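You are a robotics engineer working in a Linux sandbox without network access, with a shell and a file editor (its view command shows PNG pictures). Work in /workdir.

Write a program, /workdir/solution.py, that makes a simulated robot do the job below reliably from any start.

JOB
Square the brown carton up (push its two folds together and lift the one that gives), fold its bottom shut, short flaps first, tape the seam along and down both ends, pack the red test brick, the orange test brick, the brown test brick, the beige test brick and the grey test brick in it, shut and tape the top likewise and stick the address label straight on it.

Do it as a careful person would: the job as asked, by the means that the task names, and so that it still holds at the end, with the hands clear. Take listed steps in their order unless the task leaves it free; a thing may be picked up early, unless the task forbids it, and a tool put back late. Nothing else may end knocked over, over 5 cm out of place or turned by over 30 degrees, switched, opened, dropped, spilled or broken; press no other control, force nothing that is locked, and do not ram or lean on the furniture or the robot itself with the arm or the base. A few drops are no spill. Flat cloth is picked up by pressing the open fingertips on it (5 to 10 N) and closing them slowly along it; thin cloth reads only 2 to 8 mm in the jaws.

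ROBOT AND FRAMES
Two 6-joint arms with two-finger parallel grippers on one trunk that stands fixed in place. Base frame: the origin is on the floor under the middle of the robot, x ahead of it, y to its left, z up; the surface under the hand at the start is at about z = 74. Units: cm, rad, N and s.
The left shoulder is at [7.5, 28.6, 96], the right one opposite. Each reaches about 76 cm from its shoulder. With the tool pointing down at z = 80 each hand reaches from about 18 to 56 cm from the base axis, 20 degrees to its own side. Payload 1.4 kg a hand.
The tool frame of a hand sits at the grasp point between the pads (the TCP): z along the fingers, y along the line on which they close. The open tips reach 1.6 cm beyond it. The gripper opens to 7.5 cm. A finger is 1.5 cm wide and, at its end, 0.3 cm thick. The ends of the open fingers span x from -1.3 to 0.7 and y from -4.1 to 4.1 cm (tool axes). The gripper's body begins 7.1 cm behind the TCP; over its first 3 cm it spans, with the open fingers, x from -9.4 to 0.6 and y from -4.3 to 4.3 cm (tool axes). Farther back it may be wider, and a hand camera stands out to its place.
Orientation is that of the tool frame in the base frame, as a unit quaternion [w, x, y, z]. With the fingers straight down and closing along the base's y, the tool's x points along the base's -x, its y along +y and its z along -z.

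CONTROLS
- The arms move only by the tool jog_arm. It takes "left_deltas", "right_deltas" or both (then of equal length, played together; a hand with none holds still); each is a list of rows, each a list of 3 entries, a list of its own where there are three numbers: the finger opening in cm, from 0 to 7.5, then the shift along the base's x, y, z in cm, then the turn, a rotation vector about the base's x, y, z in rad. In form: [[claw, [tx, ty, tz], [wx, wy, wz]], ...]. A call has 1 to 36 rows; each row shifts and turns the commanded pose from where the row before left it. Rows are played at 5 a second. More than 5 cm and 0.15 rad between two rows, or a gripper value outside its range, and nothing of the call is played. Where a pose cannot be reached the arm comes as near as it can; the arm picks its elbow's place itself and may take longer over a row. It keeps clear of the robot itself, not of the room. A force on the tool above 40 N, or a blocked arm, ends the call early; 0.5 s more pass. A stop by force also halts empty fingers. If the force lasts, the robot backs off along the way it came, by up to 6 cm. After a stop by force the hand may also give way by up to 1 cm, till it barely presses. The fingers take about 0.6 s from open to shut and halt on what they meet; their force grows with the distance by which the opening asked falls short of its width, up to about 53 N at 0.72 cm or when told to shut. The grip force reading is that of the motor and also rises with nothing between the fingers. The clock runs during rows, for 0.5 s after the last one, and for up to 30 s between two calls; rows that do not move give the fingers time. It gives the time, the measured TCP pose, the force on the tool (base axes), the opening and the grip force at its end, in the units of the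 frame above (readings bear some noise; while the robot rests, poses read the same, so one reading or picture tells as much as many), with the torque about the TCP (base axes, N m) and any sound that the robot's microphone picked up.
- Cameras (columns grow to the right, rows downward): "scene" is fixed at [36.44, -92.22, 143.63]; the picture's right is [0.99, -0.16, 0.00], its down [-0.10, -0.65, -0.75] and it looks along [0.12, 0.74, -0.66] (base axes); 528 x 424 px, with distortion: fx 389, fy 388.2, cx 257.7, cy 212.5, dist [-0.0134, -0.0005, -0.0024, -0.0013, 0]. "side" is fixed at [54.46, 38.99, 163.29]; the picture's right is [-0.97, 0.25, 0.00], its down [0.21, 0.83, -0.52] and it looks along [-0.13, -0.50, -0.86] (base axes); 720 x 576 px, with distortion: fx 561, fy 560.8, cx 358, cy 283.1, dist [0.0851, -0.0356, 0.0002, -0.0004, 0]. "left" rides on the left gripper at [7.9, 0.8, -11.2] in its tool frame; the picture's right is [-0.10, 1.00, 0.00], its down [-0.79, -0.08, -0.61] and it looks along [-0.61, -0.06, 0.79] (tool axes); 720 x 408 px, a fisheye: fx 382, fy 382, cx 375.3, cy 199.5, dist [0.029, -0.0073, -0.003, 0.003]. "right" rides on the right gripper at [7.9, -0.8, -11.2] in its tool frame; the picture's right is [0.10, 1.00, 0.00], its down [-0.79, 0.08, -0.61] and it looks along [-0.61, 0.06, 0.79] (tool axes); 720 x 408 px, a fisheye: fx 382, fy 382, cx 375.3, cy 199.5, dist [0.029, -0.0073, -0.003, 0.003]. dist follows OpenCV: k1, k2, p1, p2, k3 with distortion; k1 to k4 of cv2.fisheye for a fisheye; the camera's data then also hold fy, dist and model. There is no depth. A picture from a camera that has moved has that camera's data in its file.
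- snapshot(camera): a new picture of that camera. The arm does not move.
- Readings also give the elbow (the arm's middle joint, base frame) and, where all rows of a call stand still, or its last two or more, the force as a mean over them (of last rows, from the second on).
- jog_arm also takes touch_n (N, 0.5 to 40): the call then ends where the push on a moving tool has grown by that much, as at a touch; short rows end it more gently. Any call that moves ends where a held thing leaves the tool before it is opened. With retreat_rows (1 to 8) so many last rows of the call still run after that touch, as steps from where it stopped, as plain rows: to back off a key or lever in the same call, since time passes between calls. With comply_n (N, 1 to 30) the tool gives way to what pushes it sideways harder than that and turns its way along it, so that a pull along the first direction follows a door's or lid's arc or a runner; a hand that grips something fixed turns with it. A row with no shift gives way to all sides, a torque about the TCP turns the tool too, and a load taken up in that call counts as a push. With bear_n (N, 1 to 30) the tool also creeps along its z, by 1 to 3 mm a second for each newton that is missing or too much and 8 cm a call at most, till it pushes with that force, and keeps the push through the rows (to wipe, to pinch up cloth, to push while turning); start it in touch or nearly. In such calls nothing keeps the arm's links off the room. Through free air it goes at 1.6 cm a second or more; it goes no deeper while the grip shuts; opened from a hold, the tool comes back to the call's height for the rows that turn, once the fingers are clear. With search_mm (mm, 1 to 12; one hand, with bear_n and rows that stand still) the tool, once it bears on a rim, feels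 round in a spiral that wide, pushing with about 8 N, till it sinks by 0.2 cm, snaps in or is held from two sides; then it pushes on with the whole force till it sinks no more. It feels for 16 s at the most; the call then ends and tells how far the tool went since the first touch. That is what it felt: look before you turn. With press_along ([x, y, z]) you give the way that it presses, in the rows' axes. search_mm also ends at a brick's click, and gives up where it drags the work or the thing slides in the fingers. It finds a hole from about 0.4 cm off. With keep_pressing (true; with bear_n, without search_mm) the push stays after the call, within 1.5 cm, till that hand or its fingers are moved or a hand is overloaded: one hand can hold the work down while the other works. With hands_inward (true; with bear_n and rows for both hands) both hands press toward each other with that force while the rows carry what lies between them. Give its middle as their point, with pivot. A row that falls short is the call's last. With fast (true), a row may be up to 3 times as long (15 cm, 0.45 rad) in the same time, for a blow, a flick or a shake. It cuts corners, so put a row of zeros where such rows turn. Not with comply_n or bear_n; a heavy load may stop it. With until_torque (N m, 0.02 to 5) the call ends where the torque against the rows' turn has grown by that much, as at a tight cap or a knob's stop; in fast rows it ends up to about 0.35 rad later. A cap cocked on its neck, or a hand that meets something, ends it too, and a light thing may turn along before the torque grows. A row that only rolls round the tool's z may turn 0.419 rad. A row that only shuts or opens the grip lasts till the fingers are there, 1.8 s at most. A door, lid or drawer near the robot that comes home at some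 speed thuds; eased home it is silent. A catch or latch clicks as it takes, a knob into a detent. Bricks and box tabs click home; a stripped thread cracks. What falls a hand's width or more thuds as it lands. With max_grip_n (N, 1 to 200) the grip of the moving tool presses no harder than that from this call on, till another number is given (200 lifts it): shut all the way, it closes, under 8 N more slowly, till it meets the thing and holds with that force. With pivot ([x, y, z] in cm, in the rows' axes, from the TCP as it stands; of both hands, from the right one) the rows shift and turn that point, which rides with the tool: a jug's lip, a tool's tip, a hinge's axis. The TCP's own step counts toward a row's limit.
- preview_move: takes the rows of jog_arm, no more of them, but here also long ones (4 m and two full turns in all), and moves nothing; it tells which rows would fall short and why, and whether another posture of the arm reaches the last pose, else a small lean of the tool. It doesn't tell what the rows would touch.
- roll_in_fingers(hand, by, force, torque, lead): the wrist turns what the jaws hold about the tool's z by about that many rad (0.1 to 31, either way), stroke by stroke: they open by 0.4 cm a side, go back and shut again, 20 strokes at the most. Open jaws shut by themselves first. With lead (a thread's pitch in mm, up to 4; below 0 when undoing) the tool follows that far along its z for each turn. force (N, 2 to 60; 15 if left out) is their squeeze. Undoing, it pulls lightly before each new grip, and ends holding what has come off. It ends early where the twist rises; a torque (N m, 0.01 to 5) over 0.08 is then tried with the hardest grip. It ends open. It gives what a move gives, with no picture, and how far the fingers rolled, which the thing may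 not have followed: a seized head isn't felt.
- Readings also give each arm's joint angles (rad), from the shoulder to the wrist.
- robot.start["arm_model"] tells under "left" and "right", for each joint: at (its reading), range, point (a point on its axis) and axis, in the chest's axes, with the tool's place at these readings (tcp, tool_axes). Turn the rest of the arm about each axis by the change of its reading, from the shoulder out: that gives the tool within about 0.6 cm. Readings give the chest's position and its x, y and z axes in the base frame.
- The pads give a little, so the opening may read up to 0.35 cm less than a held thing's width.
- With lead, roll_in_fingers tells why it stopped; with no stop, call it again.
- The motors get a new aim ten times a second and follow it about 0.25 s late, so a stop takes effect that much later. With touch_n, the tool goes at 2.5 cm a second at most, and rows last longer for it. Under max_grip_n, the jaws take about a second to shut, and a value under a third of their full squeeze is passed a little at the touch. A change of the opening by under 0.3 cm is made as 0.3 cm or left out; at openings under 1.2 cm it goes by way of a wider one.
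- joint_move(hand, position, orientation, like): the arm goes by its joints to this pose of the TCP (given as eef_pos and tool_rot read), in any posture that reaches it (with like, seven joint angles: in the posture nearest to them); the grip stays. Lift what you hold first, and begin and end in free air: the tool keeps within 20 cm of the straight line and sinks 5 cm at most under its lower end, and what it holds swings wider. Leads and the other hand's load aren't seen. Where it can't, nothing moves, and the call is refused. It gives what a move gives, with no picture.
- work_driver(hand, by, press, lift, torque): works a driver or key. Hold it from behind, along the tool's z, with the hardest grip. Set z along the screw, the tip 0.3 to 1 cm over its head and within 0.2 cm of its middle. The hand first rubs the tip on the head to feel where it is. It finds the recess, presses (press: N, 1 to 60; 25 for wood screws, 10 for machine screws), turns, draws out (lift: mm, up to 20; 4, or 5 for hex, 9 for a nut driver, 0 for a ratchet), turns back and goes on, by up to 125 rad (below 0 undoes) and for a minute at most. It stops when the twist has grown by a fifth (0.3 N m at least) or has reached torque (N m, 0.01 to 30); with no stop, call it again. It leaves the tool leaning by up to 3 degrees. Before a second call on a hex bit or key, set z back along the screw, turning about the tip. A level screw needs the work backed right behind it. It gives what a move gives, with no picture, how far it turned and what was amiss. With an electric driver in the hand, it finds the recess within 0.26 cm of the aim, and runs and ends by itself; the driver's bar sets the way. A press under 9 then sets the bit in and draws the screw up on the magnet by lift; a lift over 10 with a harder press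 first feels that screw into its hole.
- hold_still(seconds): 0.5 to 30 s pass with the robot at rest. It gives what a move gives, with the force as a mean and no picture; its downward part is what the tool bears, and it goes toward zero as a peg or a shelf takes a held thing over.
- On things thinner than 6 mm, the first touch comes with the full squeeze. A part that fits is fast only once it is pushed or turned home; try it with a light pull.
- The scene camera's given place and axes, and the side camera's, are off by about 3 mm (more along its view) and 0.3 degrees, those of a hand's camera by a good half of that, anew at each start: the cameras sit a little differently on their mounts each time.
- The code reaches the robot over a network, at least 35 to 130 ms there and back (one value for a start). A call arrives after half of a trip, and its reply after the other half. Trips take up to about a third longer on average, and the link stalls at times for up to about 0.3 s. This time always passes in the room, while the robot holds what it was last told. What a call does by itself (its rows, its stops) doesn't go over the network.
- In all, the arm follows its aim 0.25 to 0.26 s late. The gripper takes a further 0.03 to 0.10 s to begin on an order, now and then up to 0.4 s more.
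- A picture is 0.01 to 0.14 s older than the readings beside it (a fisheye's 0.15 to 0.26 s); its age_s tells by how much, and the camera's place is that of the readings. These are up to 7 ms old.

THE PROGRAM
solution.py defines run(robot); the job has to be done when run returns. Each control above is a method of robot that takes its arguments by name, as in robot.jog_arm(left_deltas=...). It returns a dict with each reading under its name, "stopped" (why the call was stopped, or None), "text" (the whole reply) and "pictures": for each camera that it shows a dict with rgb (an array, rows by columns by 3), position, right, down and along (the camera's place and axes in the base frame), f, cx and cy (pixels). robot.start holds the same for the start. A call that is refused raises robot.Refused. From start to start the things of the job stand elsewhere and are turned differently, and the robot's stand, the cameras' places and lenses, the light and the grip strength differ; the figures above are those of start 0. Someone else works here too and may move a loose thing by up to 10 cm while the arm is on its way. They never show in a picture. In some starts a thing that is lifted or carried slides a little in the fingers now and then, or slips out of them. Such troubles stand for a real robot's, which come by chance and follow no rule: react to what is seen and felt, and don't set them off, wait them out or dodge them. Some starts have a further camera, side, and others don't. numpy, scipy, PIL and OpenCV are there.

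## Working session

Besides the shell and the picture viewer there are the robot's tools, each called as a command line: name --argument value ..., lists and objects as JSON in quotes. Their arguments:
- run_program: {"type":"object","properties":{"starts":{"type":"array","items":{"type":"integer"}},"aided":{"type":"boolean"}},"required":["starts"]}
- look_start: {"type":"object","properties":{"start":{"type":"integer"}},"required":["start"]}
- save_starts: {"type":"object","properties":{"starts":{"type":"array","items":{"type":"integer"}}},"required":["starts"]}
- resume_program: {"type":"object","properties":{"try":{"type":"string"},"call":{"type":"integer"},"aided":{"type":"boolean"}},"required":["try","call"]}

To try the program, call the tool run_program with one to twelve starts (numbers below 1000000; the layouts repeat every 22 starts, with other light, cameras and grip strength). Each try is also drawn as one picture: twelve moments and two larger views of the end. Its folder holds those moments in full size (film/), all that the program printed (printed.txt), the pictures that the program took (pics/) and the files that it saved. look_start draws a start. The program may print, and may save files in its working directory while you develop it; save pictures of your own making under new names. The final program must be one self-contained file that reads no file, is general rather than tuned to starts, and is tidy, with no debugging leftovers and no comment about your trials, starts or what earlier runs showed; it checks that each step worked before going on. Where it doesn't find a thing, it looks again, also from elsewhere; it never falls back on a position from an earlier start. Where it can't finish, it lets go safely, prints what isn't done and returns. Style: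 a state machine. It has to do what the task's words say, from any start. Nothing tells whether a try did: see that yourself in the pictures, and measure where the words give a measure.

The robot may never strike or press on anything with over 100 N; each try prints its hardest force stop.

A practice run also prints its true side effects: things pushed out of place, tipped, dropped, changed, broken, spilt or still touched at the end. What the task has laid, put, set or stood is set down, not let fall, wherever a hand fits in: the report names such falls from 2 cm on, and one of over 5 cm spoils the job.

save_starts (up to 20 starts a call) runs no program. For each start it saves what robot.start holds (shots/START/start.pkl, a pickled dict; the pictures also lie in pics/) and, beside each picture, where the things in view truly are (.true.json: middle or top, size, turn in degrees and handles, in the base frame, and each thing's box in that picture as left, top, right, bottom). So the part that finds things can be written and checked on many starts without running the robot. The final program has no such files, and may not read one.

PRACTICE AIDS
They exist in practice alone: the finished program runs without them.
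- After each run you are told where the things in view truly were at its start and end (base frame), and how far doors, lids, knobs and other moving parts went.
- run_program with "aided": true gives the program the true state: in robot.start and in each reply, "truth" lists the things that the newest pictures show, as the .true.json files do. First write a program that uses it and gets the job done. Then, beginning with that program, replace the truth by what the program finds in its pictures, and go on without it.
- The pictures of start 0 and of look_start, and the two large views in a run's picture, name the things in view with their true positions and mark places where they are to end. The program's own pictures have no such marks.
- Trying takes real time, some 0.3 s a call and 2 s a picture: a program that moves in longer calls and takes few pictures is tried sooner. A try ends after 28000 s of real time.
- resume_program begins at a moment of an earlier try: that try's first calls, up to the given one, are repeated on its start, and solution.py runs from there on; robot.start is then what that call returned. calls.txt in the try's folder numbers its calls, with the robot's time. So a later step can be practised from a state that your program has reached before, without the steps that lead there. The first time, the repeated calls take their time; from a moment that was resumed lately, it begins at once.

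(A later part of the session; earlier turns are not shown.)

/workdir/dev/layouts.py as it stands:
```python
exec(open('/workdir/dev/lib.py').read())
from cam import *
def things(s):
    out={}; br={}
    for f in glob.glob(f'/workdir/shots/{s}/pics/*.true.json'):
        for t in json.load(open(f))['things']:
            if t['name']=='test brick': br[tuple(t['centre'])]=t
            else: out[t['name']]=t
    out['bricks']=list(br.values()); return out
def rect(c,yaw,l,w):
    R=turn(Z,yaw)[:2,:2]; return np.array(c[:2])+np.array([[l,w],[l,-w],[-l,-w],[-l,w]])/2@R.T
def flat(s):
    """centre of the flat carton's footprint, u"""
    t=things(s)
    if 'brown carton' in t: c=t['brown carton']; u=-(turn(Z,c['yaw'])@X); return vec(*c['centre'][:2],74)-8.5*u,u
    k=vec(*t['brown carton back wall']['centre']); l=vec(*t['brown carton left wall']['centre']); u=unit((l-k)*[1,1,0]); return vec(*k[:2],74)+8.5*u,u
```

```bash
cd /workdir && cat src/j_pack.py src/k_label.py
```

```text
def lying_shape(numbers):
    """The carton on its side, with its bottom taped and its open top towards the robot."""
    return carton(on_table(numbers) * LYING, SPREAD, SHUT, numbers[3])


def brick_at(numbers):
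    return on_table(numbers, BRICK[2] / 2)


def brick_grip(side, lean, offset, skew=0.0, tilt=0.0):
    """The tool in a brick's frame: the camera towards one end (side), the fingers leaning that way and set off along it.

    skew and tilt turn the jaws out of line with the brick, which comes into line as they close."""
    return level((0, 0, 0), 90 - 90 * side) * tip(turn(Z, skew) @ turn(X, tilt) @ turn(Y, -lean) @ frame(-Z, X), (offset, 0, -0.3))


def held_brick(colour, pose, numbers):
    return brick(pose * nudge(numbers), colour)


HOVER = 6.5
WATCH = Pose((32, 44, 104), heading(-35, 30))  # where the left hand waits while the right one packs
# The bricks lie in one layer, in two rows. A row has its place along the seam and the lean and offset of the grip that
# fits in there. Each of its slots has a place across the seam, the place that the brick is pushed to, and the hand's tilt.
ROWS = ((-6.0, (-18, 2.0), ((5.1, 5.1, 22), (-0.4, 1.2, 4), (-4.3, -4.3, -9))),
        (4.2, (4, -2.4), ((4.0, 4.0, 22), (-2.4, -2.4, 0))))


class Packing(Taping):
    """Turning the carton upright and putting the bricks in it."""

    def lay_over(self):
        """The fingertips squeeze the end walls near an upper corner; lifted there, the carton swings on to its side."""
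        rig, y = self.rig, self.work_place[1]
        self.check_place()
        self.squeeze_ends(lambda *push: at_end_walls(self.box * Pose((-6.5, 0, -5)), (-115, 20), (20, 22), *push))
        lifted = (at_end_walls(level((38.5, y - 2, TABLE + 15), 8), (-100, 18), (35, 26)),
                  at_end_walls(level((40, y - 2, TABLE + 22), 6), (-90, 18), (34, 35)))
        rig.move(**in_step(*lifted), speed=1, spin=3, rest=2)
        self.note("lifted", ["scene"])
        end = partial(at_end_walls, level((46, y - 1, TABLE + WIDTH - 2.4), 6), (-90, 18), (40, 28))
        rig.move(**in_step(at_end_walls(level((43.5, y - 1.5, TABLE + 21.5), 6), (-90, 18), (34, 35)), end()), speed=0.7, spin=3, rest=2)
        self.note("lowered", ["scene"])
        rig.move(**in_step(end(0), end(0, 3)), speed=1, spin=3, rest=2)
        self.carton = Thing(lying_shape, (46, y - 1, 6, 90), (1,))
        self.travel("left", VIEW_CARTON["left"], OPEN)
        if not self.look(self.carton, "left", "scene", count=60):
            raise Setback("the carton does not lie on its side", "seek_carton")

    def stand_upright(self):
        self.tip_up(WALL / 2 + BOARD, 5)
        self.carton, self.upright = standing(True, self.work_place, SPREAD), True
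        self.inspect()

    def comfort(self, hand, pose, blocks):
        """1 where a hand has reach and room to spare for a brick, and below 0 where it has not enough."""
        margin = ARMS[hand].margin(pose, pose.shifted(HOVER * Z))
        if margin < 4:
            return margin / 8 - 1
        balls = arm_balls(hand, pose, 6.5)
        return min(margin / 8, ease(hand, pose) / 8, clearance(balls, blocks) / 1.2, clearance(balls[balls[:, 3] > 0.7], ROOM) / 1.2, 1)

    def choose(self, place, blocks, ways):
        """Of the ways to take a brick (cost, hand, grip's numbers, ...), the best one and its merit."""
        best = (-np.inf, None)
        for cost, hand, grip, *rest in sorted(ways, key=lambda way: way[0]):
            if 1 - cost <= best[0]:
                break
            merit = self.comfort(hand, brick_at(place) * brick_grip(*grip), blocks) - cost
            best = max(best, (merit, (hand, grip, *rest)), key=lambda way: way[0])
        return best

    def packing_grips(self):
        """The ways in which the right hand can take a brick so that it goes into a row that is not yet full."""
        return [(abs(skew) / 60 + abs(more) / 30, "right", (side, lean + more, offset, skew), row)
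                for row, (_, (lean, offset), slots) in enumerate(ROWS) if list(self.packed.values()).count(row) < len(slots)
                for side in (1, -1) for skew in (0, 12, -12) for more in (0, 6, -6)]

    def pick_brick(self, colour, hand, grip):
        rig, thing = self.rig, self.bricks[colour]
        claw = min(OPEN, 6.5 + np.abs(grip[3:]).sum() / 20)
        before = brick_at(thing.numbers)
        self.travel(hand, (before * brick_grip(*grip)).shifted(HOVER * Z), claw)
        rig.settle(**{hand: (before * brick_grip(*grip)).shifted(HOVER * Z)})
        rest = [other for other in self.bricks.values() if other is not thing]
        found = self.look(thing, hand, wide=18, others=self.carton.parts() + [part for other in rest for part in other.parts()])
        if not found or any(np.linalg.norm(other.numbers[:2] - thing.numbers[:2]) < 3.5 for other in rest):
            raise Setback(f"the {colour} brick was not where it had been", "seek_bricks")
        if np.greater(before.gap(brick_at(thing.numbers)), (2, 12)).any():
            raise Setback(f"the {colour} brick has been moved")
        pose = brick_at(thing.numbers) * brick_grip(*grip)
        rig.move(**{hand: [pose.shifted(3.5 * Z), pose]}, speed=1.2, rest=2)
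        rig.grip(hand, 0)
        self.loads[hand], self.brick_grip = brick(brick_grip(*grip[:3]).inv(), colour), grip[:3]
        if rig.width(hand) > 2.8:
            rig.move(**{hand: pose.shifted(4.5 * Z)}, speed=1.5)
        self.note("picked %s w%.2f" % (colour, rig.width(hand)))
        self.check_brick(hand)

    def check_brick(self, hand):
        if not 2.8 < self.rig.width(hand) < 5.2 or "left the tool" in self.rig.last["text"]:
            self.rig.grip(hand, 6.5)
            self.loads[hand] = []
            raise Setback("the brick is not in the hand", "seek_bricks")

    def pass_brick(self, colour, blocks):
        """Picks a brick up, to be set down where the right hand can take it for packing."""
        thing = self.bricks[colour]
        ways = [(abs(lean) / 150 + abs(offset) / 20 + abs(skew) / 60 + abs(tilt) / 45 + self.tries % 3 * (side == 1) / 10, hand, (side, lean, offset, skew, tilt))
                for hand in HANDS for side in (1, -1) for lean in (0, 15, -15, 30, -30, -45) for offset in (0, 2.2, -2.2)
                for skew in (0, 14, -14, 28, -28) for tilt in (0, 8, -8, 16, -16, 24, -24)]
        merit, (hand, grip) = self.choose(thing.numbers, blocks, ways)
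        best = (-np.inf, None)
        for x, y in sorted(itertools.product(range(35, 54, 3), range(-9, 16, 3)), key=lambda p: math.hypot(p[0] - 40, p[1] - 1)):
            for yaw in sorted(range(0, 360, 20), key=lambda a: abs(wrap(a - thing.numbers[2]))):
                points = body_points(brick_shape(colour, (x, y, yaw))[:1])
                worth = min(points[:, 0].min() - 32.5, self.comfort(hand, brick_at((x, y, yaw)) * brick_grip(*grip[:3]), blocks))
                if worth > best[0]:
                    worth = min(worth, clearance(points, blocks) / 2.5, self.choose((x, y, yaw), blocks, self.packing_grips())[0])
                    best = max(best, (worth, vec(x, y, yaw)), key=lambda spot: spot[0])
            if best[0] > 0.9:
                break
        self.note("pass %s %s %s %.2f to %s %.2f" % (colour, hand, grip, merit, best[1], best[0]))
        self.pick_brick(colour, hand, grip)
        self.errand = colour, hand, best[1]

    def set_brick(self):
        """Sets the brick that is being passed down on the table."""
        rig, (colour, hand, place) = self.rig, self.errand
        pose = brick_at(place) * brick_grip(*self.brick_grip)
        self.check_brick(hand)
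        self.travel(hand, pose.shifted(4.5 * Z))
        self.check_brick(hand)
        rig.settle(**{hand: pose.shifted(4.5 * Z)})
        rig.move(**{hand: pose.shifted(1.2 * Z)}, speed=1.2, rest=0)
        rig.move(**{hand: pose.shifted(-0.3 * Z)}, speed=0.4, rest=2)
        rig.grip(hand, 6.5)
        self.loads[hand], self.bricks[colour].numbers = [], place.copy()
        self.visits[colour] += 1
        rig.move(**{hand: pose.shifted(HOVER * Z)}, speed=2)

    def put_brick(self):
        """Lowers the brick in the right hand between the open flaps and sets it on the carton's floor."""
        rig, (colour, row) = self.rig, self.errand
        along, (lean, offset), slots = ROWS[row]
        across, pushed, tilt = slots[list(self.packed.values()).count(row)]
        grip = brick_grip(1, lean, offset)

        def lying(across, along, height, tilt):
            edge = BRICK[1] / 2 * abs(math.sin(math.radians(tilt)))
            return self.box * Pose((across, along, BOARD - WALL + BRICK[2] / 2 + height + 0.85 * edge), turn(Y, -tilt) @ turn(Z, 90))

        def way_in():
            return [lying(1, along / 3, 20.5, 22) * grip, lying(across / 3, along * 0.6, 12, 6 + tilt / 3) * grip,
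                    lying(across * 0.8, along * 0.9, 7, tilt) * grip, lying(across, along, 4, tilt) * grip]

        for _ in range(3):
            before = self.box
            self.check_brick("right")
            self.travel("right", way_in()[0])
            self.check_brick("right")
            rig.settle(right=way_in()[0])
            held = Thing(partial(held_brick, colour, rig.pose("right") * grip.inv()), np.zeros(6), (1, 0.2, 0.7, 3, 8, 3))
            shots = self.eyes.shoot("right", "scene")
            self.eyes.fit([held], shots[:1], (1.5, 1.0, 0.6, 0.3))
            if self.eyes.refind(self.carton, shots, 60, held.parts(), unfold=False) and np.less(before.gap(self.box), (2, 7)).all():
                break
        else:
            raise Setback("the carton was not where it had been", "seek_carton")
        self.note("held %s %d/%d" % (held.numbers, held.matched, held.seen))
        along -= np.clip(held.numbers[0], -1.2, 1.2) / 2 if held.sure(20) else 0
        rig.move(right=way_in()[1:], speed=2, spin=4, rest=0)
        self.check_brick("right")
        rig.move(right=[lying(across, along, 1, tilt) * grip], speed=1, rest=0)
        rig.move(right=[lying(place, along, 0, tilt) * grip for place in (across, pushed)], speed=0.4, rest=2)
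        self.note("down %s" % (self.box.inv() * rig.pose("right") * grip.inv()).p.round(1), ["right"])
        rig.grip("right", 5.3)
        self.loads["right"], self.packed[colour] = [], row
        del self.bricks[colour]
        rig.move(right=rig.aim["right"] * Pose(-3 * Z), speed=1, rest=0)
        rig.move(right=way_in()[-2::-1], speed=2.5)

    def pack(self):
        """Picks up the next brick, for the carton or for a place from which it can be packed."""
        colour = next((colour for colour in BRICK_COLOURS if colour not in self.packed), None)
        if colour is None:
            return "short_flaps"
        self.check_place()
        blocks = self.obstacles(colour) + blocks_of(self.carton.parts())
        merit, (_, grip, row) = self.choose(self.bricks[colour].numbers, blocks, self.packing_grips())
        if merit < 0.55 - 0.25 * self.visits[colour]:
            self.travel("right", VIEW_CARTON["right"], OPEN)
            self.pass_brick(colour, blocks)
            return "set_brick"
        self.note("pack %s %s row %d %.2f" % (colour, grip, row, merit))
        self.travel("left", WATCH, OPEN)
        self.pick_brick(colour, "right", grip)
        self.errand = colour, row
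        return "put_brick"


LABEL_LENGTH, BITE = 11.4, 1.4  # BITE is how far the fingertips take the label's free edge
LABEL_ACROSS = 3.6  # the label's middle from the seam
LABEL_THIRD = slab((0, LABEL_LENGTH / 3), (-3.8, 3.8), (-0.02, 0.02), "white", 0.6)


def label_grip(side, skew, aside, dip=0.0, rise=0.0):
    """The tool in the label's frame, with one finger under its near edge; side is where the camera goes."""
    return tip(heading(skew, dip, side * (turn(Z, skew) @ Y)), (BITE - LABEL_LENGTH / 2, aside, rise))


def held_label(hand, grip, numbers):
    """The label in the fingers: slid and turned in their plane by three numbers, sagging sideways by a fourth and bent by two more."""
    pinch = Pose((BITE - LABEL_LENGTH / 2 + numbers[0], grip[2] + numbers[1], 0), turn(Z, numbers[2]) @ turn(X, numbers[3]))
    poses = [hand * label_grip(*grip).inv() * pinch * Pose((-BITE, -grip[2], 0))]
    for bend in numbers[4:]:
        poses.append(poses[-1] * Pose(LABEL_LENGTH / 3 * X, turn(Y, bend)))
    return [(pose, LABEL_THIRD) for pose in poses]


def stuck_label(numbers):
    return [(on_table(numbers, WALL + 2 * BOARD), LABEL)]


class Labelling(Packing):
    """The left hand peels the label off its feeder and lays it on the carton, and the right one rubs it down."""

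    def label_place(self, along):
        """The label's frame on the far top flap, with its pinched end to the left."""
        return self.box * level((LABEL_ACROSS, along, BOARD), -90)

    def label_way(self):
        """The grip with which the left hand can both peel the label and lay it, and where along the seam it goes."""
        feeder, blocks = on_table(self.label.numbers, LABEL_HEIGHT), self.surroundings()

        def merit(way):
            *grip, along = way
            pinch, laid = feeder * label_grip(*grip, 18), self.label_place(along) * label_grip(*grip, 22, 0.8)
            poses = pinch, pinch * Pose(-4 * Z), pinch.shifted(feeder.R @ vec(-9.5, 0, 3)), laid, laid.shifted(7 * Z)
            worth = ARMS["left"].margin(*poses) / 10
            if worth > 0:
                balls = np.vstack([arm_balls("left", pose, 3)[-40:] for pose in poses[:3]])
                worth = min(worth, ease("left", *poses) / 8, clearance(balls, blocks) / 1.5, 1)
            return 2 * worth - abs(grip[1]) / 100 - abs(grip[2]) / 25 - along / 20

        way = max(((side, skew, aside, along) for side in (1, -1) for skew in range(-60, 31, 10)
                   for aside in (0, -2.3 * np.sign(skew)) for along in (0, 2, 4)), key=merit)
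        self.note("label way %s %.2f" % (np.round(way, 1), merit(way)))
        return way[:3], way[3]

    def fetch_label(self):
        rig = self.rig
        self.check_place()
        self.label_grip, self.label_along = grip, _ = self.label_way()

        def pinch():
            return on_table(self.label.numbers, LABEL_HEIGHT) * label_grip(*grip, 18)

        if not self.approach("left", self.label, lambda: (pinch() * Pose(-6 * Z)).shifted(2.5 * Z), 3.2, cameras=("left", "scene")):
            raise Setback("the label was not where it had been", "seek_label")
        rig.move(left=pinch() * Pose(-3 * Z), speed=1)
        rig.settle(left=pinch() * Pose(-3 * Z))
        rig.move(left=pinch(), speed=0.6, rest=2)
        self.note("at label", ["left"])
        rig.grip("left", 0)
        back = -on_table(self.label.numbers).R[:, 0]
        rig.move(left=[pinch().shifted(far * back + rise * Z) for far, rise in ((2.5, 0.4), (9.5, 3), (11, 9))], speed=0.7, rest=3)
        self.loads["left"] = held_label(Pose(), grip, (0, 0, 0, 0, 14, 6))
        if not self.find_held_label():
            rig.grip("left", 3.2)
            self.loads["left"] = []
            raise Setback("the label is not in the fingers", "seek_label")

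    def find_held_label(self):
        """How the label sits in the left hand, or None if it isn't there."""
        shape, shots, fits = partial(held_label, self.rig.pose("left"), self.label_grip), self.eyes.shoot(*self.eyes.fixed, "right"), []
        for yaw, sag in itertools.product((0, -10, 10), (0, -9, 9)):
            fits.append(Thing(shape, (0, 0, yaw, 5 * self.label_grip[2] + sag, 14, 6), (0.6, 0.6, 8, 12, 10, 10)))
            self.eyes.fit(fits[-1:], shots, (2.0, 1.5, 1.2, 0.8, 0.5, 0.3))
        label = max(fits, key=lambda fit: fit.matched ** 2 / max(fit.seen, 1))
        self.note("held label %s %d/%d" % (label.numbers, label.matched, label.seen))
        return label if label.sure(20, 0.45) else None

    def rubber(self, across, along, height=0.0, push=0.0):
        """The right fingertips on the label, at a place from its middle."""
        return self.at("right", heading(20, 58), (LABEL_ACROSS + across, self.label_along + along, BOARD + height), (0, 0, -push))

    def stick_label(self):
        """Lets the label's drooping end touch first and lays the rest down; the right hand holds it while the left lets go."""
        rig, slid = self.rig, np.zeros(3)

        def laid(height, short=0.0, dip=22):
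            off = Pose((BITE - LABEL_LENGTH / 2, self.label_grip[2], 0))
            place = self.label_place(self.label_along) * (off * level((*slid[:2], 0), slid[2]) * off.inv()).inv()
            return place * Pose(short * X) * label_grip(*self.label_grip, dip, height)

        for _ in range(2):
            self.ready({"left": 0, "right": OPEN}, lambda: {"left": laid(9, 1.5, 12), "right": VIEW_CARTON["right"]})
            label = self.find_held_label()
            if not label:
                self.loads["left"] = []
                raise Setback("the label has been lost", "seek_label")
            slid, before = label.numbers[:3] if label.sure(35, 0.68) else slid, slid
            if np.abs((slid - before) / (1, 1, 4)).max() < 1:
                break
        rig.move(left=[laid(6.5, 1.2, 12), laid(3.5, 0.5, 16), laid(0.9)], speed=0.5, spin=3, rest=2)
        self.note("laid", ["scene", "left"])
        self.loads["left"] = []
        self.travel("right", self.rubber(0, -3.8, 4), 0)
        rig.move(right=[self.rubber(0, -3.8, 0.8), self.rubber(0, -3.8, push=6), self.rubber(0, -2, push=6)], speed=0.6, rest=2)
        rig.grip("left", 1.5)
        self.note("opened", ["scene"])
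        rig.move(left=[laid(0.9, -3), laid(4, -8)], speed=0.7)
        self.note("left off", ["scene"])
        self.travel("left", WATCH, OPEN)

    def rub_label(self):
        """Strokes the label down along its middle and both its sides, then looks whether it lies straight."""
        rig = self.rig
        for across, start in ((0, -2), (-2.6, -2), (2.6, -2)):
            rig.move(right=[self.rubber(across, start, 1), self.rubber(across, start, push=6)], speed=1)
            rig.move(right=[self.rubber(across, along, push=6) for along in (-4.9, 5)], speed=0.8, rest=2)
            rig.move(right=self.rubber(across, 5, 1.5), speed=1.5)
        self.inspect()
        place = self.label_place(self.label_along)
        label = Thing(stuck_label, (*place.p[:2], yaw_of(place)))
        if not self.look(label, "scene", *HANDS, wide=5):
            raise Setback("the label is not seen on the carton", "seek_label")
        self.note("label on top %s" % np.round([*self.box.inv()(on_table(label.numbers).p)[:2], wrap(label.numbers[2] - yaw_of(place), 180)], 1))
```

```bash
cd /workdir && dev/ol 074_start225 190 "== pack" | head -120
```

```text
== pack t1060 from #441 real 1944
   TRUE #441 pack red (-1, -18, 2.0, 0) row 0 1.00 carton [53.9, -27.5, 79.2] yaw -63.0 tilt 90
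   look [(445, 'right')] ('red',) True 84/84 [ 41.5  -0.3 -19. ] moved [ 0.2 -0.2 -0.1]
   TRUE #448 picked red w4.18 lw 88; carton [53.9, -27.5, 79.2] yaw -63.0 tilt 90
== put_brick t1078 from #448 real 1968
   look [(451, 'right'), (452, 'scene')] (True,) True 179/211 [ 46.  -32.   27.   92.3  -0.2 -21.4   3.3   2.6] moved [-0.3  0.2 -0.2]
   TRUE #452 held [ 0.22 -0.03 -0.05 -0.11 -3.57  0.23] 47/52 lw 88; carton [53.9, -27.5, 79.2] yaw -63.0 tilt 90
   TRUE #455 down [ 5.3 -6.1 -7.3] carton [53.9, -27.5, 79.2] yaw -63.0 tilt 90
== pack t1096 from #459 real 2005
   TRUE #460 pass orange left (-1, -30, 0, 0, 0) 0.80 to [ 41.   0. 340.] 1.00 carton [53.9, -27.5, 79.2] yaw -63.0 tilt 90
   look [(462, 'left')] ('orange',) True 66/66 [ 62.   11.5 -19.4] moved [-0.3 -0.2 -0.3]
   TRUE #465 picked orange w4.18 carton [53.9, -27.5, 79.2] yaw -63.0 tilt 90
== set_brick t1113 from #465 real 2026
== pack t1124 from #472 real 2041
   TRUE #472 pack orange (-1, -18, 2.0, 0) row 0 1.00 lw 88; carton [53.9, -27.5, 79.2] yaw -63.0 tilt 90
   look [(476, 'right')] ('orange',) True 84/84 [ 41.5  -0.2 339.7] moved [ 0.5 -0.2 -0.3]
   TRUE #479 picked orange w4.18 lw 88; carton [53.9, -27.5, 79.2] yaw -63.0 tilt 90
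== put_brick t1142 from #479 real 2061
   look [(482, 'right'), (483, 'scene')] (True,) True 177/210 [ 46.  -32.   26.9  92.3  -0.2 -24.8   3.4   2.7] moved [-0.   0.  -0.1]
   TRUE #483 held [ 0.22 -0.03  0.12 -0.31 -1.02  0.51] 50/53 lw 88; carton [53.9, -27.5, 79.2] yaw -63.0 tilt 90
   TRUE #486 down [ 0.9 -6.3 -7.7] carton [53.9, -27.5, 79.2] yaw -63.0 tilt 90
== pack t1161 from #490 real 2102
   TRUE #490 pack brown (-1, 4, -2.4, 0) row 1 0.66 lw 88; carton [54.1, -27.5, 79.2] yaw -63.0 tilt 90
   TRUE #491 travel right 1.3 via 1 lw 88; carton [54.1, -27.5, 79.2] yaw -63.0 tilt 90
   look [(494, 'right')] ('brown',) True 61/62 [ 45.7 -10.5   6.5] moved [-0.1  0.1  0.5]
   TRUE #497 picked brown w4.19 lw 88; carton [54.1, -27.5, 79.2] yaw -63.0 tilt 90
== put_brick t1174 from #497 real 2119
   TRUE #497 travel right 0.9 via 2 lw 88; carton [54.1, -27.5, 79.2] yaw -63.0 tilt 90
#498 t1178 jog r p[48.4 -9.7 91.8] F[-10.  -4.  -3.] w0.00 stopped in row 5 (right hand): the held thing left the tool; the commanded pose is now the measured one
put_brick: the right arm did not get through
== END put_brick #499
Gave up at put_brick. Not done: packing the brown brick, packing the beige brick, packing the grey brick, shutting and taping the top, sticking the label on, putting the tape gun back.
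```

```bash
cd /workdir && dev/ol 074_start231 190 "== pack" | head -90; echo ------; dev/ol 074_start234 190 "== pack" | head -130
```

```text
== pack t1298 from #530 real 2368
   TRUE #530 pack red (-1, 10, -2.4, 0) row 1 0.68 lw 88; carton [52.7, -20.8, 79.2] yaw -62.0 tilt 90
   look [(536, 'right')] ('red',) True 64/64 [ 47.    7.5 -77.6] moved [0.1 0.2 0.5]
   TRUE #539 picked red w4.19 lw 88; carton [52.7, -20.8, 79.2] yaw -62.0 tilt 90
== put_brick t1322 from #539 real 2399
   look [(542, 'right'), (543, 'scene')] (True,) True 193/208 [ 43.9 -30.1  32.3  93.4  -0.4  -2.4   2.6   0.4] moved [-1.7 -4.3  4.1]
   look [(545, 'right'), (546, 'scene')] (True,) True 181/196 [ 43.9 -30.3  32.   93.1   1.2  -2.6   2.4   0.5] moved [ 0.  -0.1 -0.3]
   TRUE #546 held [ 0.07 -0.02  0.09  0.18  4.76  0.48] 45/51 lw 88; carton [50.6, -24.7, 79.2] yaw -57.0 tilt 90
   TRUE #549 down [ 4.4  4.1 -6.9] lw 88; carton [50.6, -24.7, 79.2] yaw -57.0 tilt 90
== pack t1342 from #553 real 2440
pack: the carton has strayed from the work place
== END shift_carton #553
Gave up at shift_carton. Not done: packing the orange brick, packing the brown brick, packing the beige brick, packing the grey brick, shutting and taping the top, sticking the label on, put
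------
== pack t859 from #360 real 1530
   TRUE #361 pass red left (-1, 0, 0, 0, 0) 1.00 to [38. 12.  0.] 1.00 ktf 3; lw 88; carton [55.0, -19.3, 79.2] yaw -61.0 tilt 90
   look [(364, 'left')] ('red',) True 77/80 [44.8 37.9 71.4] moved [-0.7  0.2 -0.2]
   TRUE #367 picked red w4.18 ktf 3; carton [55.0, -19.3, 79.2] yaw -61.0 tilt 90
== set_brick t878 from #367 real 1554
== pack t890 from #374 real 1578
   TRUE #374 pack red (-1, -18, 2.0, 0) row 0 1.00 ktf 3; lw 88; carton [55.0, -19.3, 79.2] yaw -61.0 tilt 90
   look [(379, 'right')] ('red',) True 84/84 [38.5 11.8  0.2] moved [ 0.5 -0.2  0.2]
   TRUE #382 picked red w4.18 lw 88; carton [55.0, -19.3, 79.2] yaw -61.0 tilt 90
== put_brick t913 from #382 real 1609
   look [(385, 'right'), (386, 'scene')] (True,) True 155/168 [ 46.  -25.2  28.1  92.5  -0.2  -1.2   5.2   2.7] moved [-0.3 -0.2  0. ]
   TRUE #386 held [ 0.11  0.02 -0.01  0.02 -0.14  0.73] 49/54 ktf 3; lw 88; carton [55.0, -19.3, 79.2] yaw -61.0 tilt 90
   TRUE #389 down [ 5.  -6.1 -7.4] carton [55.0, -19.3, 79.2] yaw -61.0 tilt 90
== pack t932 from #393 real 1645
   TRUE #393 pack orange (-1, -18, 2.0, 0) row 0 1.00 ktf 3; lw 88; carton [55.0, -19.3, 79.2] yaw -61.0 tilt 90
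   look [(398, 'right')] ('orange',) True 84/84 [40.9  3.9 -6.7] moved [-0.  -0.1  0.3]
   TRUE #401 picked orange w4.18 lw 88; carton [55.0, -19.3, 79.2] yaw -61.0 tilt 90
== put_brick t946 from #401 real 1661
   look [(404, 'right'), (405, 'scene')] (True,) True 153/167 [ 46.  -25.2  28.2  92.8  -0.5   0.6   5.4   2. ] moved [-0.1 -0.1  0.1]
   TRUE #405 held [ 0.    0.03 -0.28  0.09 -0.03  0.11] 52/55 ktf 3; lw 88; carton [55.0, -19.3, 79.2] yaw -61.0 tilt 90
   TRUE #408 down [ 0.9 -6.  -7.8] carton [55.0, -19.3, 79.2] yaw -61.0 tilt 90
== pack t964 from #412 real 1696
   TRUE #413 pass brown left (1, 0, 0, -14, -24) 0.23 to [ 41.   0. 160.] 1.00 ktf 3; carton [55.1, -19.3, 79.2] yaw -61.0 tilt 90
   look [(417, 'left')] ('brown',) True 82/84 [66.8 25.6 83.9] moved [-0.3  0.6 -0.3]
#419 t982 jog l p[68.4 27.  78.9] F[-1. -1.  2.] w2.64 stopped in row 1 (left hand): the force on the tool passed its limit at 40 N (the readings are from after the stop); the commanded pose
   TRUE #420 picked brown w2.64 ktf 3; carton [55.1, -19.3, 79.2] yaw -61.0 tilt 90
pack: the brick is not in the hand
== seek_bricks t987 from #423 real 1722
== pack t1012 from #435 real 1756
   TRUE #436 pass brown left (-1, -45, 0, -28, 24) -0.32 to [41.  0. 20.] 1.00 ktf 3; lw 88; carton [55.1, -19.3, 79.2] yaw -61.0 tilt 90
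   TRUE #436 travel left -0.0 via 0 ktf 3; lw 88; carton [55.1, -19.3, 79.2] yaw -61.0 tilt 90
   look [(439, 'left')] ('brown',) True 53/55 [69.3 25.2 70.5] moved [-0.9  0.9 -0.2]
   TRUE #441 picked brown w0.00 ktf 3; carton [55.1, -19.3, 79.2] yaw -61.0 tilt 90
pack: the brick is not in the hand
== seek_bricks t1032 from #444 real 1780
== pack t1055 from #456 real 1817
   TRUE #457 pass brown left (1, 30, -2.2, -14, -24) -2.39 to [41.  0. 20.] 1.00 ktf 3; lw 88; carton [55.1, -19.3, 79.2] yaw -61.0 tilt 90
   TRUE #457 travel left -2.9 via 0 ktf 3; lw 88; carton [55.1, -19.3, 79.2] yaw -61.0 tilt 90
   look [(461, 'left')] ('brown',) True 74/78 [73.6 22.7 57.4] moved [-0.6  1.1  0.2]
   TRUE #463 picked brown w0.00 ktf 3; carton [55.1, -19.3, 79.2] yaw -61.0 tilt 90
pack: the brick is not in the hand
== END seek_bricks #466
Gave up at seek_bricks. Not done: packing the brown brick, packing the beige brick, packing the grey brick, shutting and taping the top, sticking the label on, putting the tape gun back.
```

```bash
cd /workdir && cat dev/vis.py | head -120; ls runs/074_start234 | head; cat tmp/t38.py
```

```text
exec(open('/workdir/dev/layouts.py').read()); exec(open('/workdir/dev/dry.py').read().split('\n',1)[1])
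import time
class FakeRig:
    def __init__(s,q,w): s.q,s.w=q,w
    def joints(s,h): return np.array(s.q[h],float)
    def width(s,h): return s.w[h]
    def pose(s,h): return ARMS[h].chain(s.joints(h)+ARMS[h].offsets)[0]
class FakeRobot:
    start={'pictures':{'scene':0,'side':0,'left':0,'right':0}}
def picture(path):
    d=json.load(open(path[:-4]+'.json')); d['rgb']=cv2.imread(path)[...,::-1].copy(); return d
def start_eyes(s):
    st=pickle.load(open(f'/workdir/shots/{s}/start.pkl','rb')); rig=FakeRig({h:np.degrees(np.delete(st[h+'_joint angles'],2)) for h in HANDS},{h:7.5 for h in HANDS})
    for a in ARMS.values(): a.calibrate(np.zeros(9))
    e=Eyes(FakeRobot,rig); return e,{n:e.develop(n,st['pictures'][n]) for n in st['pictures']}
def overlay(shot,things,zoom=1,box=None,mask=True):
    im=shot.picture['rgb'][...,::-1].copy()
    if mask: im[shot.free<.5]=im[shot.free<.5]//2+np.uint8([60,0,60])
    x0,y0=0,0
    if box: x0,y0,x1,y1=box; im=im[y0:y1,x0:x1]
    im=cv2.resize(im,None,fx=zoom,fy=zoom,interpolation=cv2.INTER_CUBIC)
    allp=[t.parts() if hasattr(t,'parts') else t for t in things if t is not None]
    for i,parts in enumerate(allp):
        f=shot.edges(parts,[p for k,v in enumerate(allp) if k!=i for p in v],.3)
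        if f is None: continue
        owner,local,n,off,w=f; P=np.array([parts[o][0](l) for o,l in zip(owner,local)]); u=shot.project(P)
        for a,o,ww,sc in zip(u,off,w,shot.scale(P)):
            good=ww>.3 and abs(o)<2.2*math.hypot(.6,.1*sc)
            cv2.circle(im,(int((a[0]-x0+.5)*zoom),int((a[1]-y0+.5)*zoom)),1,(0,255,0) if good else (0,0,255),-1)
    return im
def sheet(ims,cols,path='/workdir/tmp/s.png'):
    h=max(i.shape[0] for i in ims); w=max(i.shape[1] for i in ims); ims=[cv2.copyMakeBorder(i,0,h-i.shape[0],0,w-i.shape[1],0) for i in ims]
    while len(ims)%cols: ims.append(np.zeros_like(ims[0]))
    cv2.imwrite(path,np.vstack([np.hstack(ims[i:i+cols]) for i in range(0,len(ims),cols)]))
def true_gun_numbers(t): return vec(*(vec(*t['handles'][0][:2])+turn(Z,t['yaw'])[:2,:2]@(12.95,2.6)),t['yaw'])
def true_flat(s):
    m,u=flat(s); c=m+8.5*u; return vec(c[0],c[1],math.degrees(math.atan2(u[1],u[0]))-90)
def true_things(s,e,shots):
    """Things at their true places; brick colours from the pictures."""
    tr=things(s); out=[Thing(flat_shape,true_flat(s))]
    for t in tr['bricks']:
        c=max(BRICK_COLOURS,key=lambda c:sum(sh.agreement(sh.probes(brick_shape(c,(*t['centre'][:2],t['yaw']))[:1],.8),np.zeros((1,3)))[0] for sh in shots))
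        out.append(Thing(partial(brick_shape,c),(*t['centre'][:2],t['yaw'])))
    return out
def load_survey(s,run=52):
    data=pickle.load(open(glob.glob(f'/workdir/runs/{run:03d}_start{s}/survey.pkl')[0],'rb'))
    for a in ARMS.values(): a.calibrate(np.zeros(9))
    rig=FakeRig(None,None); rig.calibrate=lambda h,e: ARMS[h].calibrate(e)
    e=Eyes(FakeRobot,rig); shots=[]; truth={}
    for name,p,q,w,t in data:
        p['rgb']=cv2.imdecode(p['png'],1); rig.q,rig.w=q,w; shots.append(e.develop(name,p))
        for x in (t['things'] if isinstance(t,dict) else t or []): truth[(x['name'],tuple(x.get('centre',())))]=x
    return e,shots,list(truth.values())
def true_survey(s):
    e,shots,tr=load_survey(s); e.errors,wb=pickle.load(open(f'/workdir/tmp/tcal{s}.pkl','rb'))
    for h in HANDS: ARMS[h].calibrate(e.errors[h][6:])
    for x,w in zip(shots,wb): x.wobble=w.copy(); x.pose=x.place(e.errors[x.name],x.wobble); x.mask_arms()
    return e,shots,tr
def layout(s):
    t=things(s); l=t['address label']; f=true_flat(s)
    bricks=[Block(level((*b['centre'],),b['yaw']),BRICK) for b in t['bricks']]
    feeder=Block(level((*l['centre'][:2],77.75),l['yaw']+90)*Pose((2.6,0,0)),(11.8,12,7.5))
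    return level((*f[:2],TABLE),f[2]),bricks,feeder

def dry_job(s,**k):
    j,r=dry(**k); t=things(s); l=t['address label']
    j.carton=Thing(flat_shape,true_flat(s)); j.gun=Thing(gun_shape,pickle.load(open('/workdir/tmp/guns.pkl','rb'))[s]); j.gun_home=j.gun.numbers.copy(); j.label=Thing(label_shape,(*l['centre'][:2],l['yaw']+90))
    j.bricks={c:Thing(partial(brick_shape,c),(*b['centre'][:2],b['yaw'])) for c,b in zip(BRICK_COLOURS,t['bricks'])}
    j.work_place=j.find_work_place(); j.look=lambda *a,**k: True; j.holds_gun=lambda: True; r.job=j; return j,r
_P=None
def fake_shot(hand,poses,w=7.5):
    global _P
    if _P is None: _P=pickle.load(open('/workdir/shots/4/start.pkl','rb'))['pictures']
    rig=FakeRig({h:NOMINAL[h].solve(poses[h])[0] for h in HANDS},{h:w for h in HANDS}); p=dict(_P[hand])
    if hand in HANDS:
        s=1 if hand=='left' else -1; C=poses[hand]*Pose((7.9,.8*s,-11.2),np.column_stack([(-.1*s,1,0),(-.79,-.08*s,-.61),(-.61,-.06*s,.79)]))
        p.update(position=C.p,right=C.R[:,0],down=C.R[:,1],along=C.R[:,2])
    x=Shot(hand,p,rig); x.pose=x.given; x.mask_arms(); return x
def visible(shot,parts):
    P=np.vstack([a(b.points) for a,b in parts]); return (shot.sample(shot.free,shot.project(P)[None])>.9).mean()

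def dry_standing(s,upright,dy=0):
    j,r=dry_job(s,**VIEW_CARTON); j.upright=upright; j.gun.numbers=vec(*PARKING[1]); r.width=lambda h:1
    j.carton=Thing(partial(standing_shape,upright),(*(j.work_place+(0,dy,0)),90,*SPREAD),(8,15,15,15,15))
    if upright: j.bricks={}
    return j,r
def names():
    n=len(finger_balls(0)); return ['fin']*n+['body']*12+['neck']*2+['stalk']*6+['cam']+['wr0','wr1','wr2','pitch']+['fore']*6+['upper']*7
def closest(L,R,wl=0,wr=0):
    a,b=arm_balls('left',L,wl),arm_balls('right',R,wr); d=np.linalg.norm(a[:,None,:3]-b[None,:,:3],axis=2)-a[:,None,3]-b[None,:,3]; i,k=np.unravel_index(d.argmin(),d.shape); N=names(); return '%.1f %s-%s'%(d.min(),N[i],N[k])

_H=open('/workdir/dev/harness.py').read(); _C=open('/workdir/dev/common.py').read(); exec(_C[_C.index('def freeze'):_C.index('def make_job')])
_CK={}
def state_at(run,n):
    if run not in _CK: _CK[run]=pickle.load(open(f'/workdir/runs/{run}/ckpt.pkl','rb'))[1]
    return pickle.loads(_CK[run][n])
def restore(run,n):
    st=state_at(run,n); j=Job.__new__(Job); j.__dict__.update(thaw(st['extra']['job']))
    for h in HANDS: ARMS[h].calibrate(st['extra']['arms'][h])
    rig=Rig.__new__(Rig); rig.last=st['last']; rig.claw=st['claw']; rig.aim={h:Pose(*st['aim'][h]) for h in HANDS}; j.rig=rig
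    e=Eyes.__new__(Eyes); e.rig=rig; e.fixed,e.errors,e.tints=st['extra']['eyes']; j.eyes=e; j.note=lambda *a,**k: print('   note',a[0]); return j
def pic_path(run,n):
    snaps=[int(l.split()[0]) for l in open(f'/workdir/runs/{run}/calls.txt') if 'snapshot' in l]
    pics=sorted(glob.glob(f'/workdir/runs/{run}/pics/*.png'),key=lambda p:int(p.split('/')[-1].split('_')[0]))
    return pics[snaps.index(n)-len(snaps)]
def shots_at(run,*ns):
    j=restore(run,ns[0]); out=[]
    for n in ns:
        p=pic_path(run,n); out.append(j.eyes.develop(p.split('_')[-1][:-4],picture(p)))
    return j,out

def spring_force(run,n,hand,at=None):
    """force at the fingertips from the joints' deflection, in the carton's frame"""
    j=restore(run,n); st=state_at(run,n); arm=NOMINAL[hand]; q=j.rig.joints(hand); cmd=arm.solve(Pose(*st['sent'][hand]))[0]-Rig.SAG
    tool,axes,pts=arm.chain(q); p=tool(TIP) if at is None else (tool*j.gun_grip.inv()).p; J=np.cross(axes,p-pts); dq=cmd-q
    w=1/(Rig.FRICTION*Arm.SPRINGS); F=np.linalg.lstsq(J*w[:,None],dq*Arm.SPRINGS*w,rcond=None)[0]
    return j.box.R.T@F, dq, Pose(*st['sent'][hand]).gap(j.rig.reading(hand)), j.box.R.T@j.rig.force(hand), j.box.inv()(j.rig.pose(hand)(TIP))
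calls.txt
ckpt.pkl
film
film.png
log.txt
pics
printed.txt
solution.py
exec(open('/workdir/dev/vis.py').read())
class E:
    def shoot(s,*a): return [0]
    def fit(s,*a,**k): pass
    def refind(s,*a,**k): return True
for s in map(int,sys.argv[1:]):
    j,r=dry_job(s,**VIEW_CARTON); j.upright=True; j.gun.numbers=vec(*PARKING[1]); j.carton=standing(True,j.work_place,SPREAD); j.eyes=E(); r.width=lambda h:4.1
    t=time.time()
    for k in range(14):
        n=j.pack()
        if n=='short_flaps': break
        getattr(j,n)()
    print(s,'rows',r.rows,'cpu %.0f'%(time.time()-t),'\n   '.join(o for o in r.out if o[:3] in ('pas','pac') and '1.00 to' not in o and ') row' not in o or o[:3]=='pas' and not re.search(r'\] (1.00|0.9)',o) or o[:3]=='pac' and not re.search(r'row . (1.00|0.[6789])',o) or o[:3]=='tra' and float(o.split()[2])<0.9 or min(map(int,o.split(' ROOM')[0].split()[-1].split('/')))<3))
```

```bash
cd /workdir && cat dev/x; cat tmp/full.py; cat dev/spy.py 2>/dev/null | head -200; ls dev
```

```text
#!/bin/bash
# usage: dev/x [try call]... < experiment source
cd /workdir; mkdir -p exps; n=$(ls exps | wc -l); cat > exps/e$n.py
R="["; while [ -n "$1" ]; do R="$R(\"$1\", $2), "; shift 2; done; R="$R]"
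(cat src/a_base.py src/b_rig.py $(ls src/[c-z]_*.py) dev/harness.py $(ls dev/common.py 2>/dev/null) exps/e$n.py; echo; echo "RESUME = $R") > solution.py; python3 -m py_compile solution.py && echo built e$n
def experiment(spy, rig):
    job = make_job(spy, rig); spy.stop.update(states=(), fails=6)
    state = job.work(); print('== END', state, '#%d' % spy.n)
    if state == 'done': job.leave()
    job.report(state)
cam.py
coll.py
common.py
crop.py
dry.py
final
harness.py
ident.py
kin.py
l
layouts.py
lib.py
o
ol
sheet.py
vis.py
x
```

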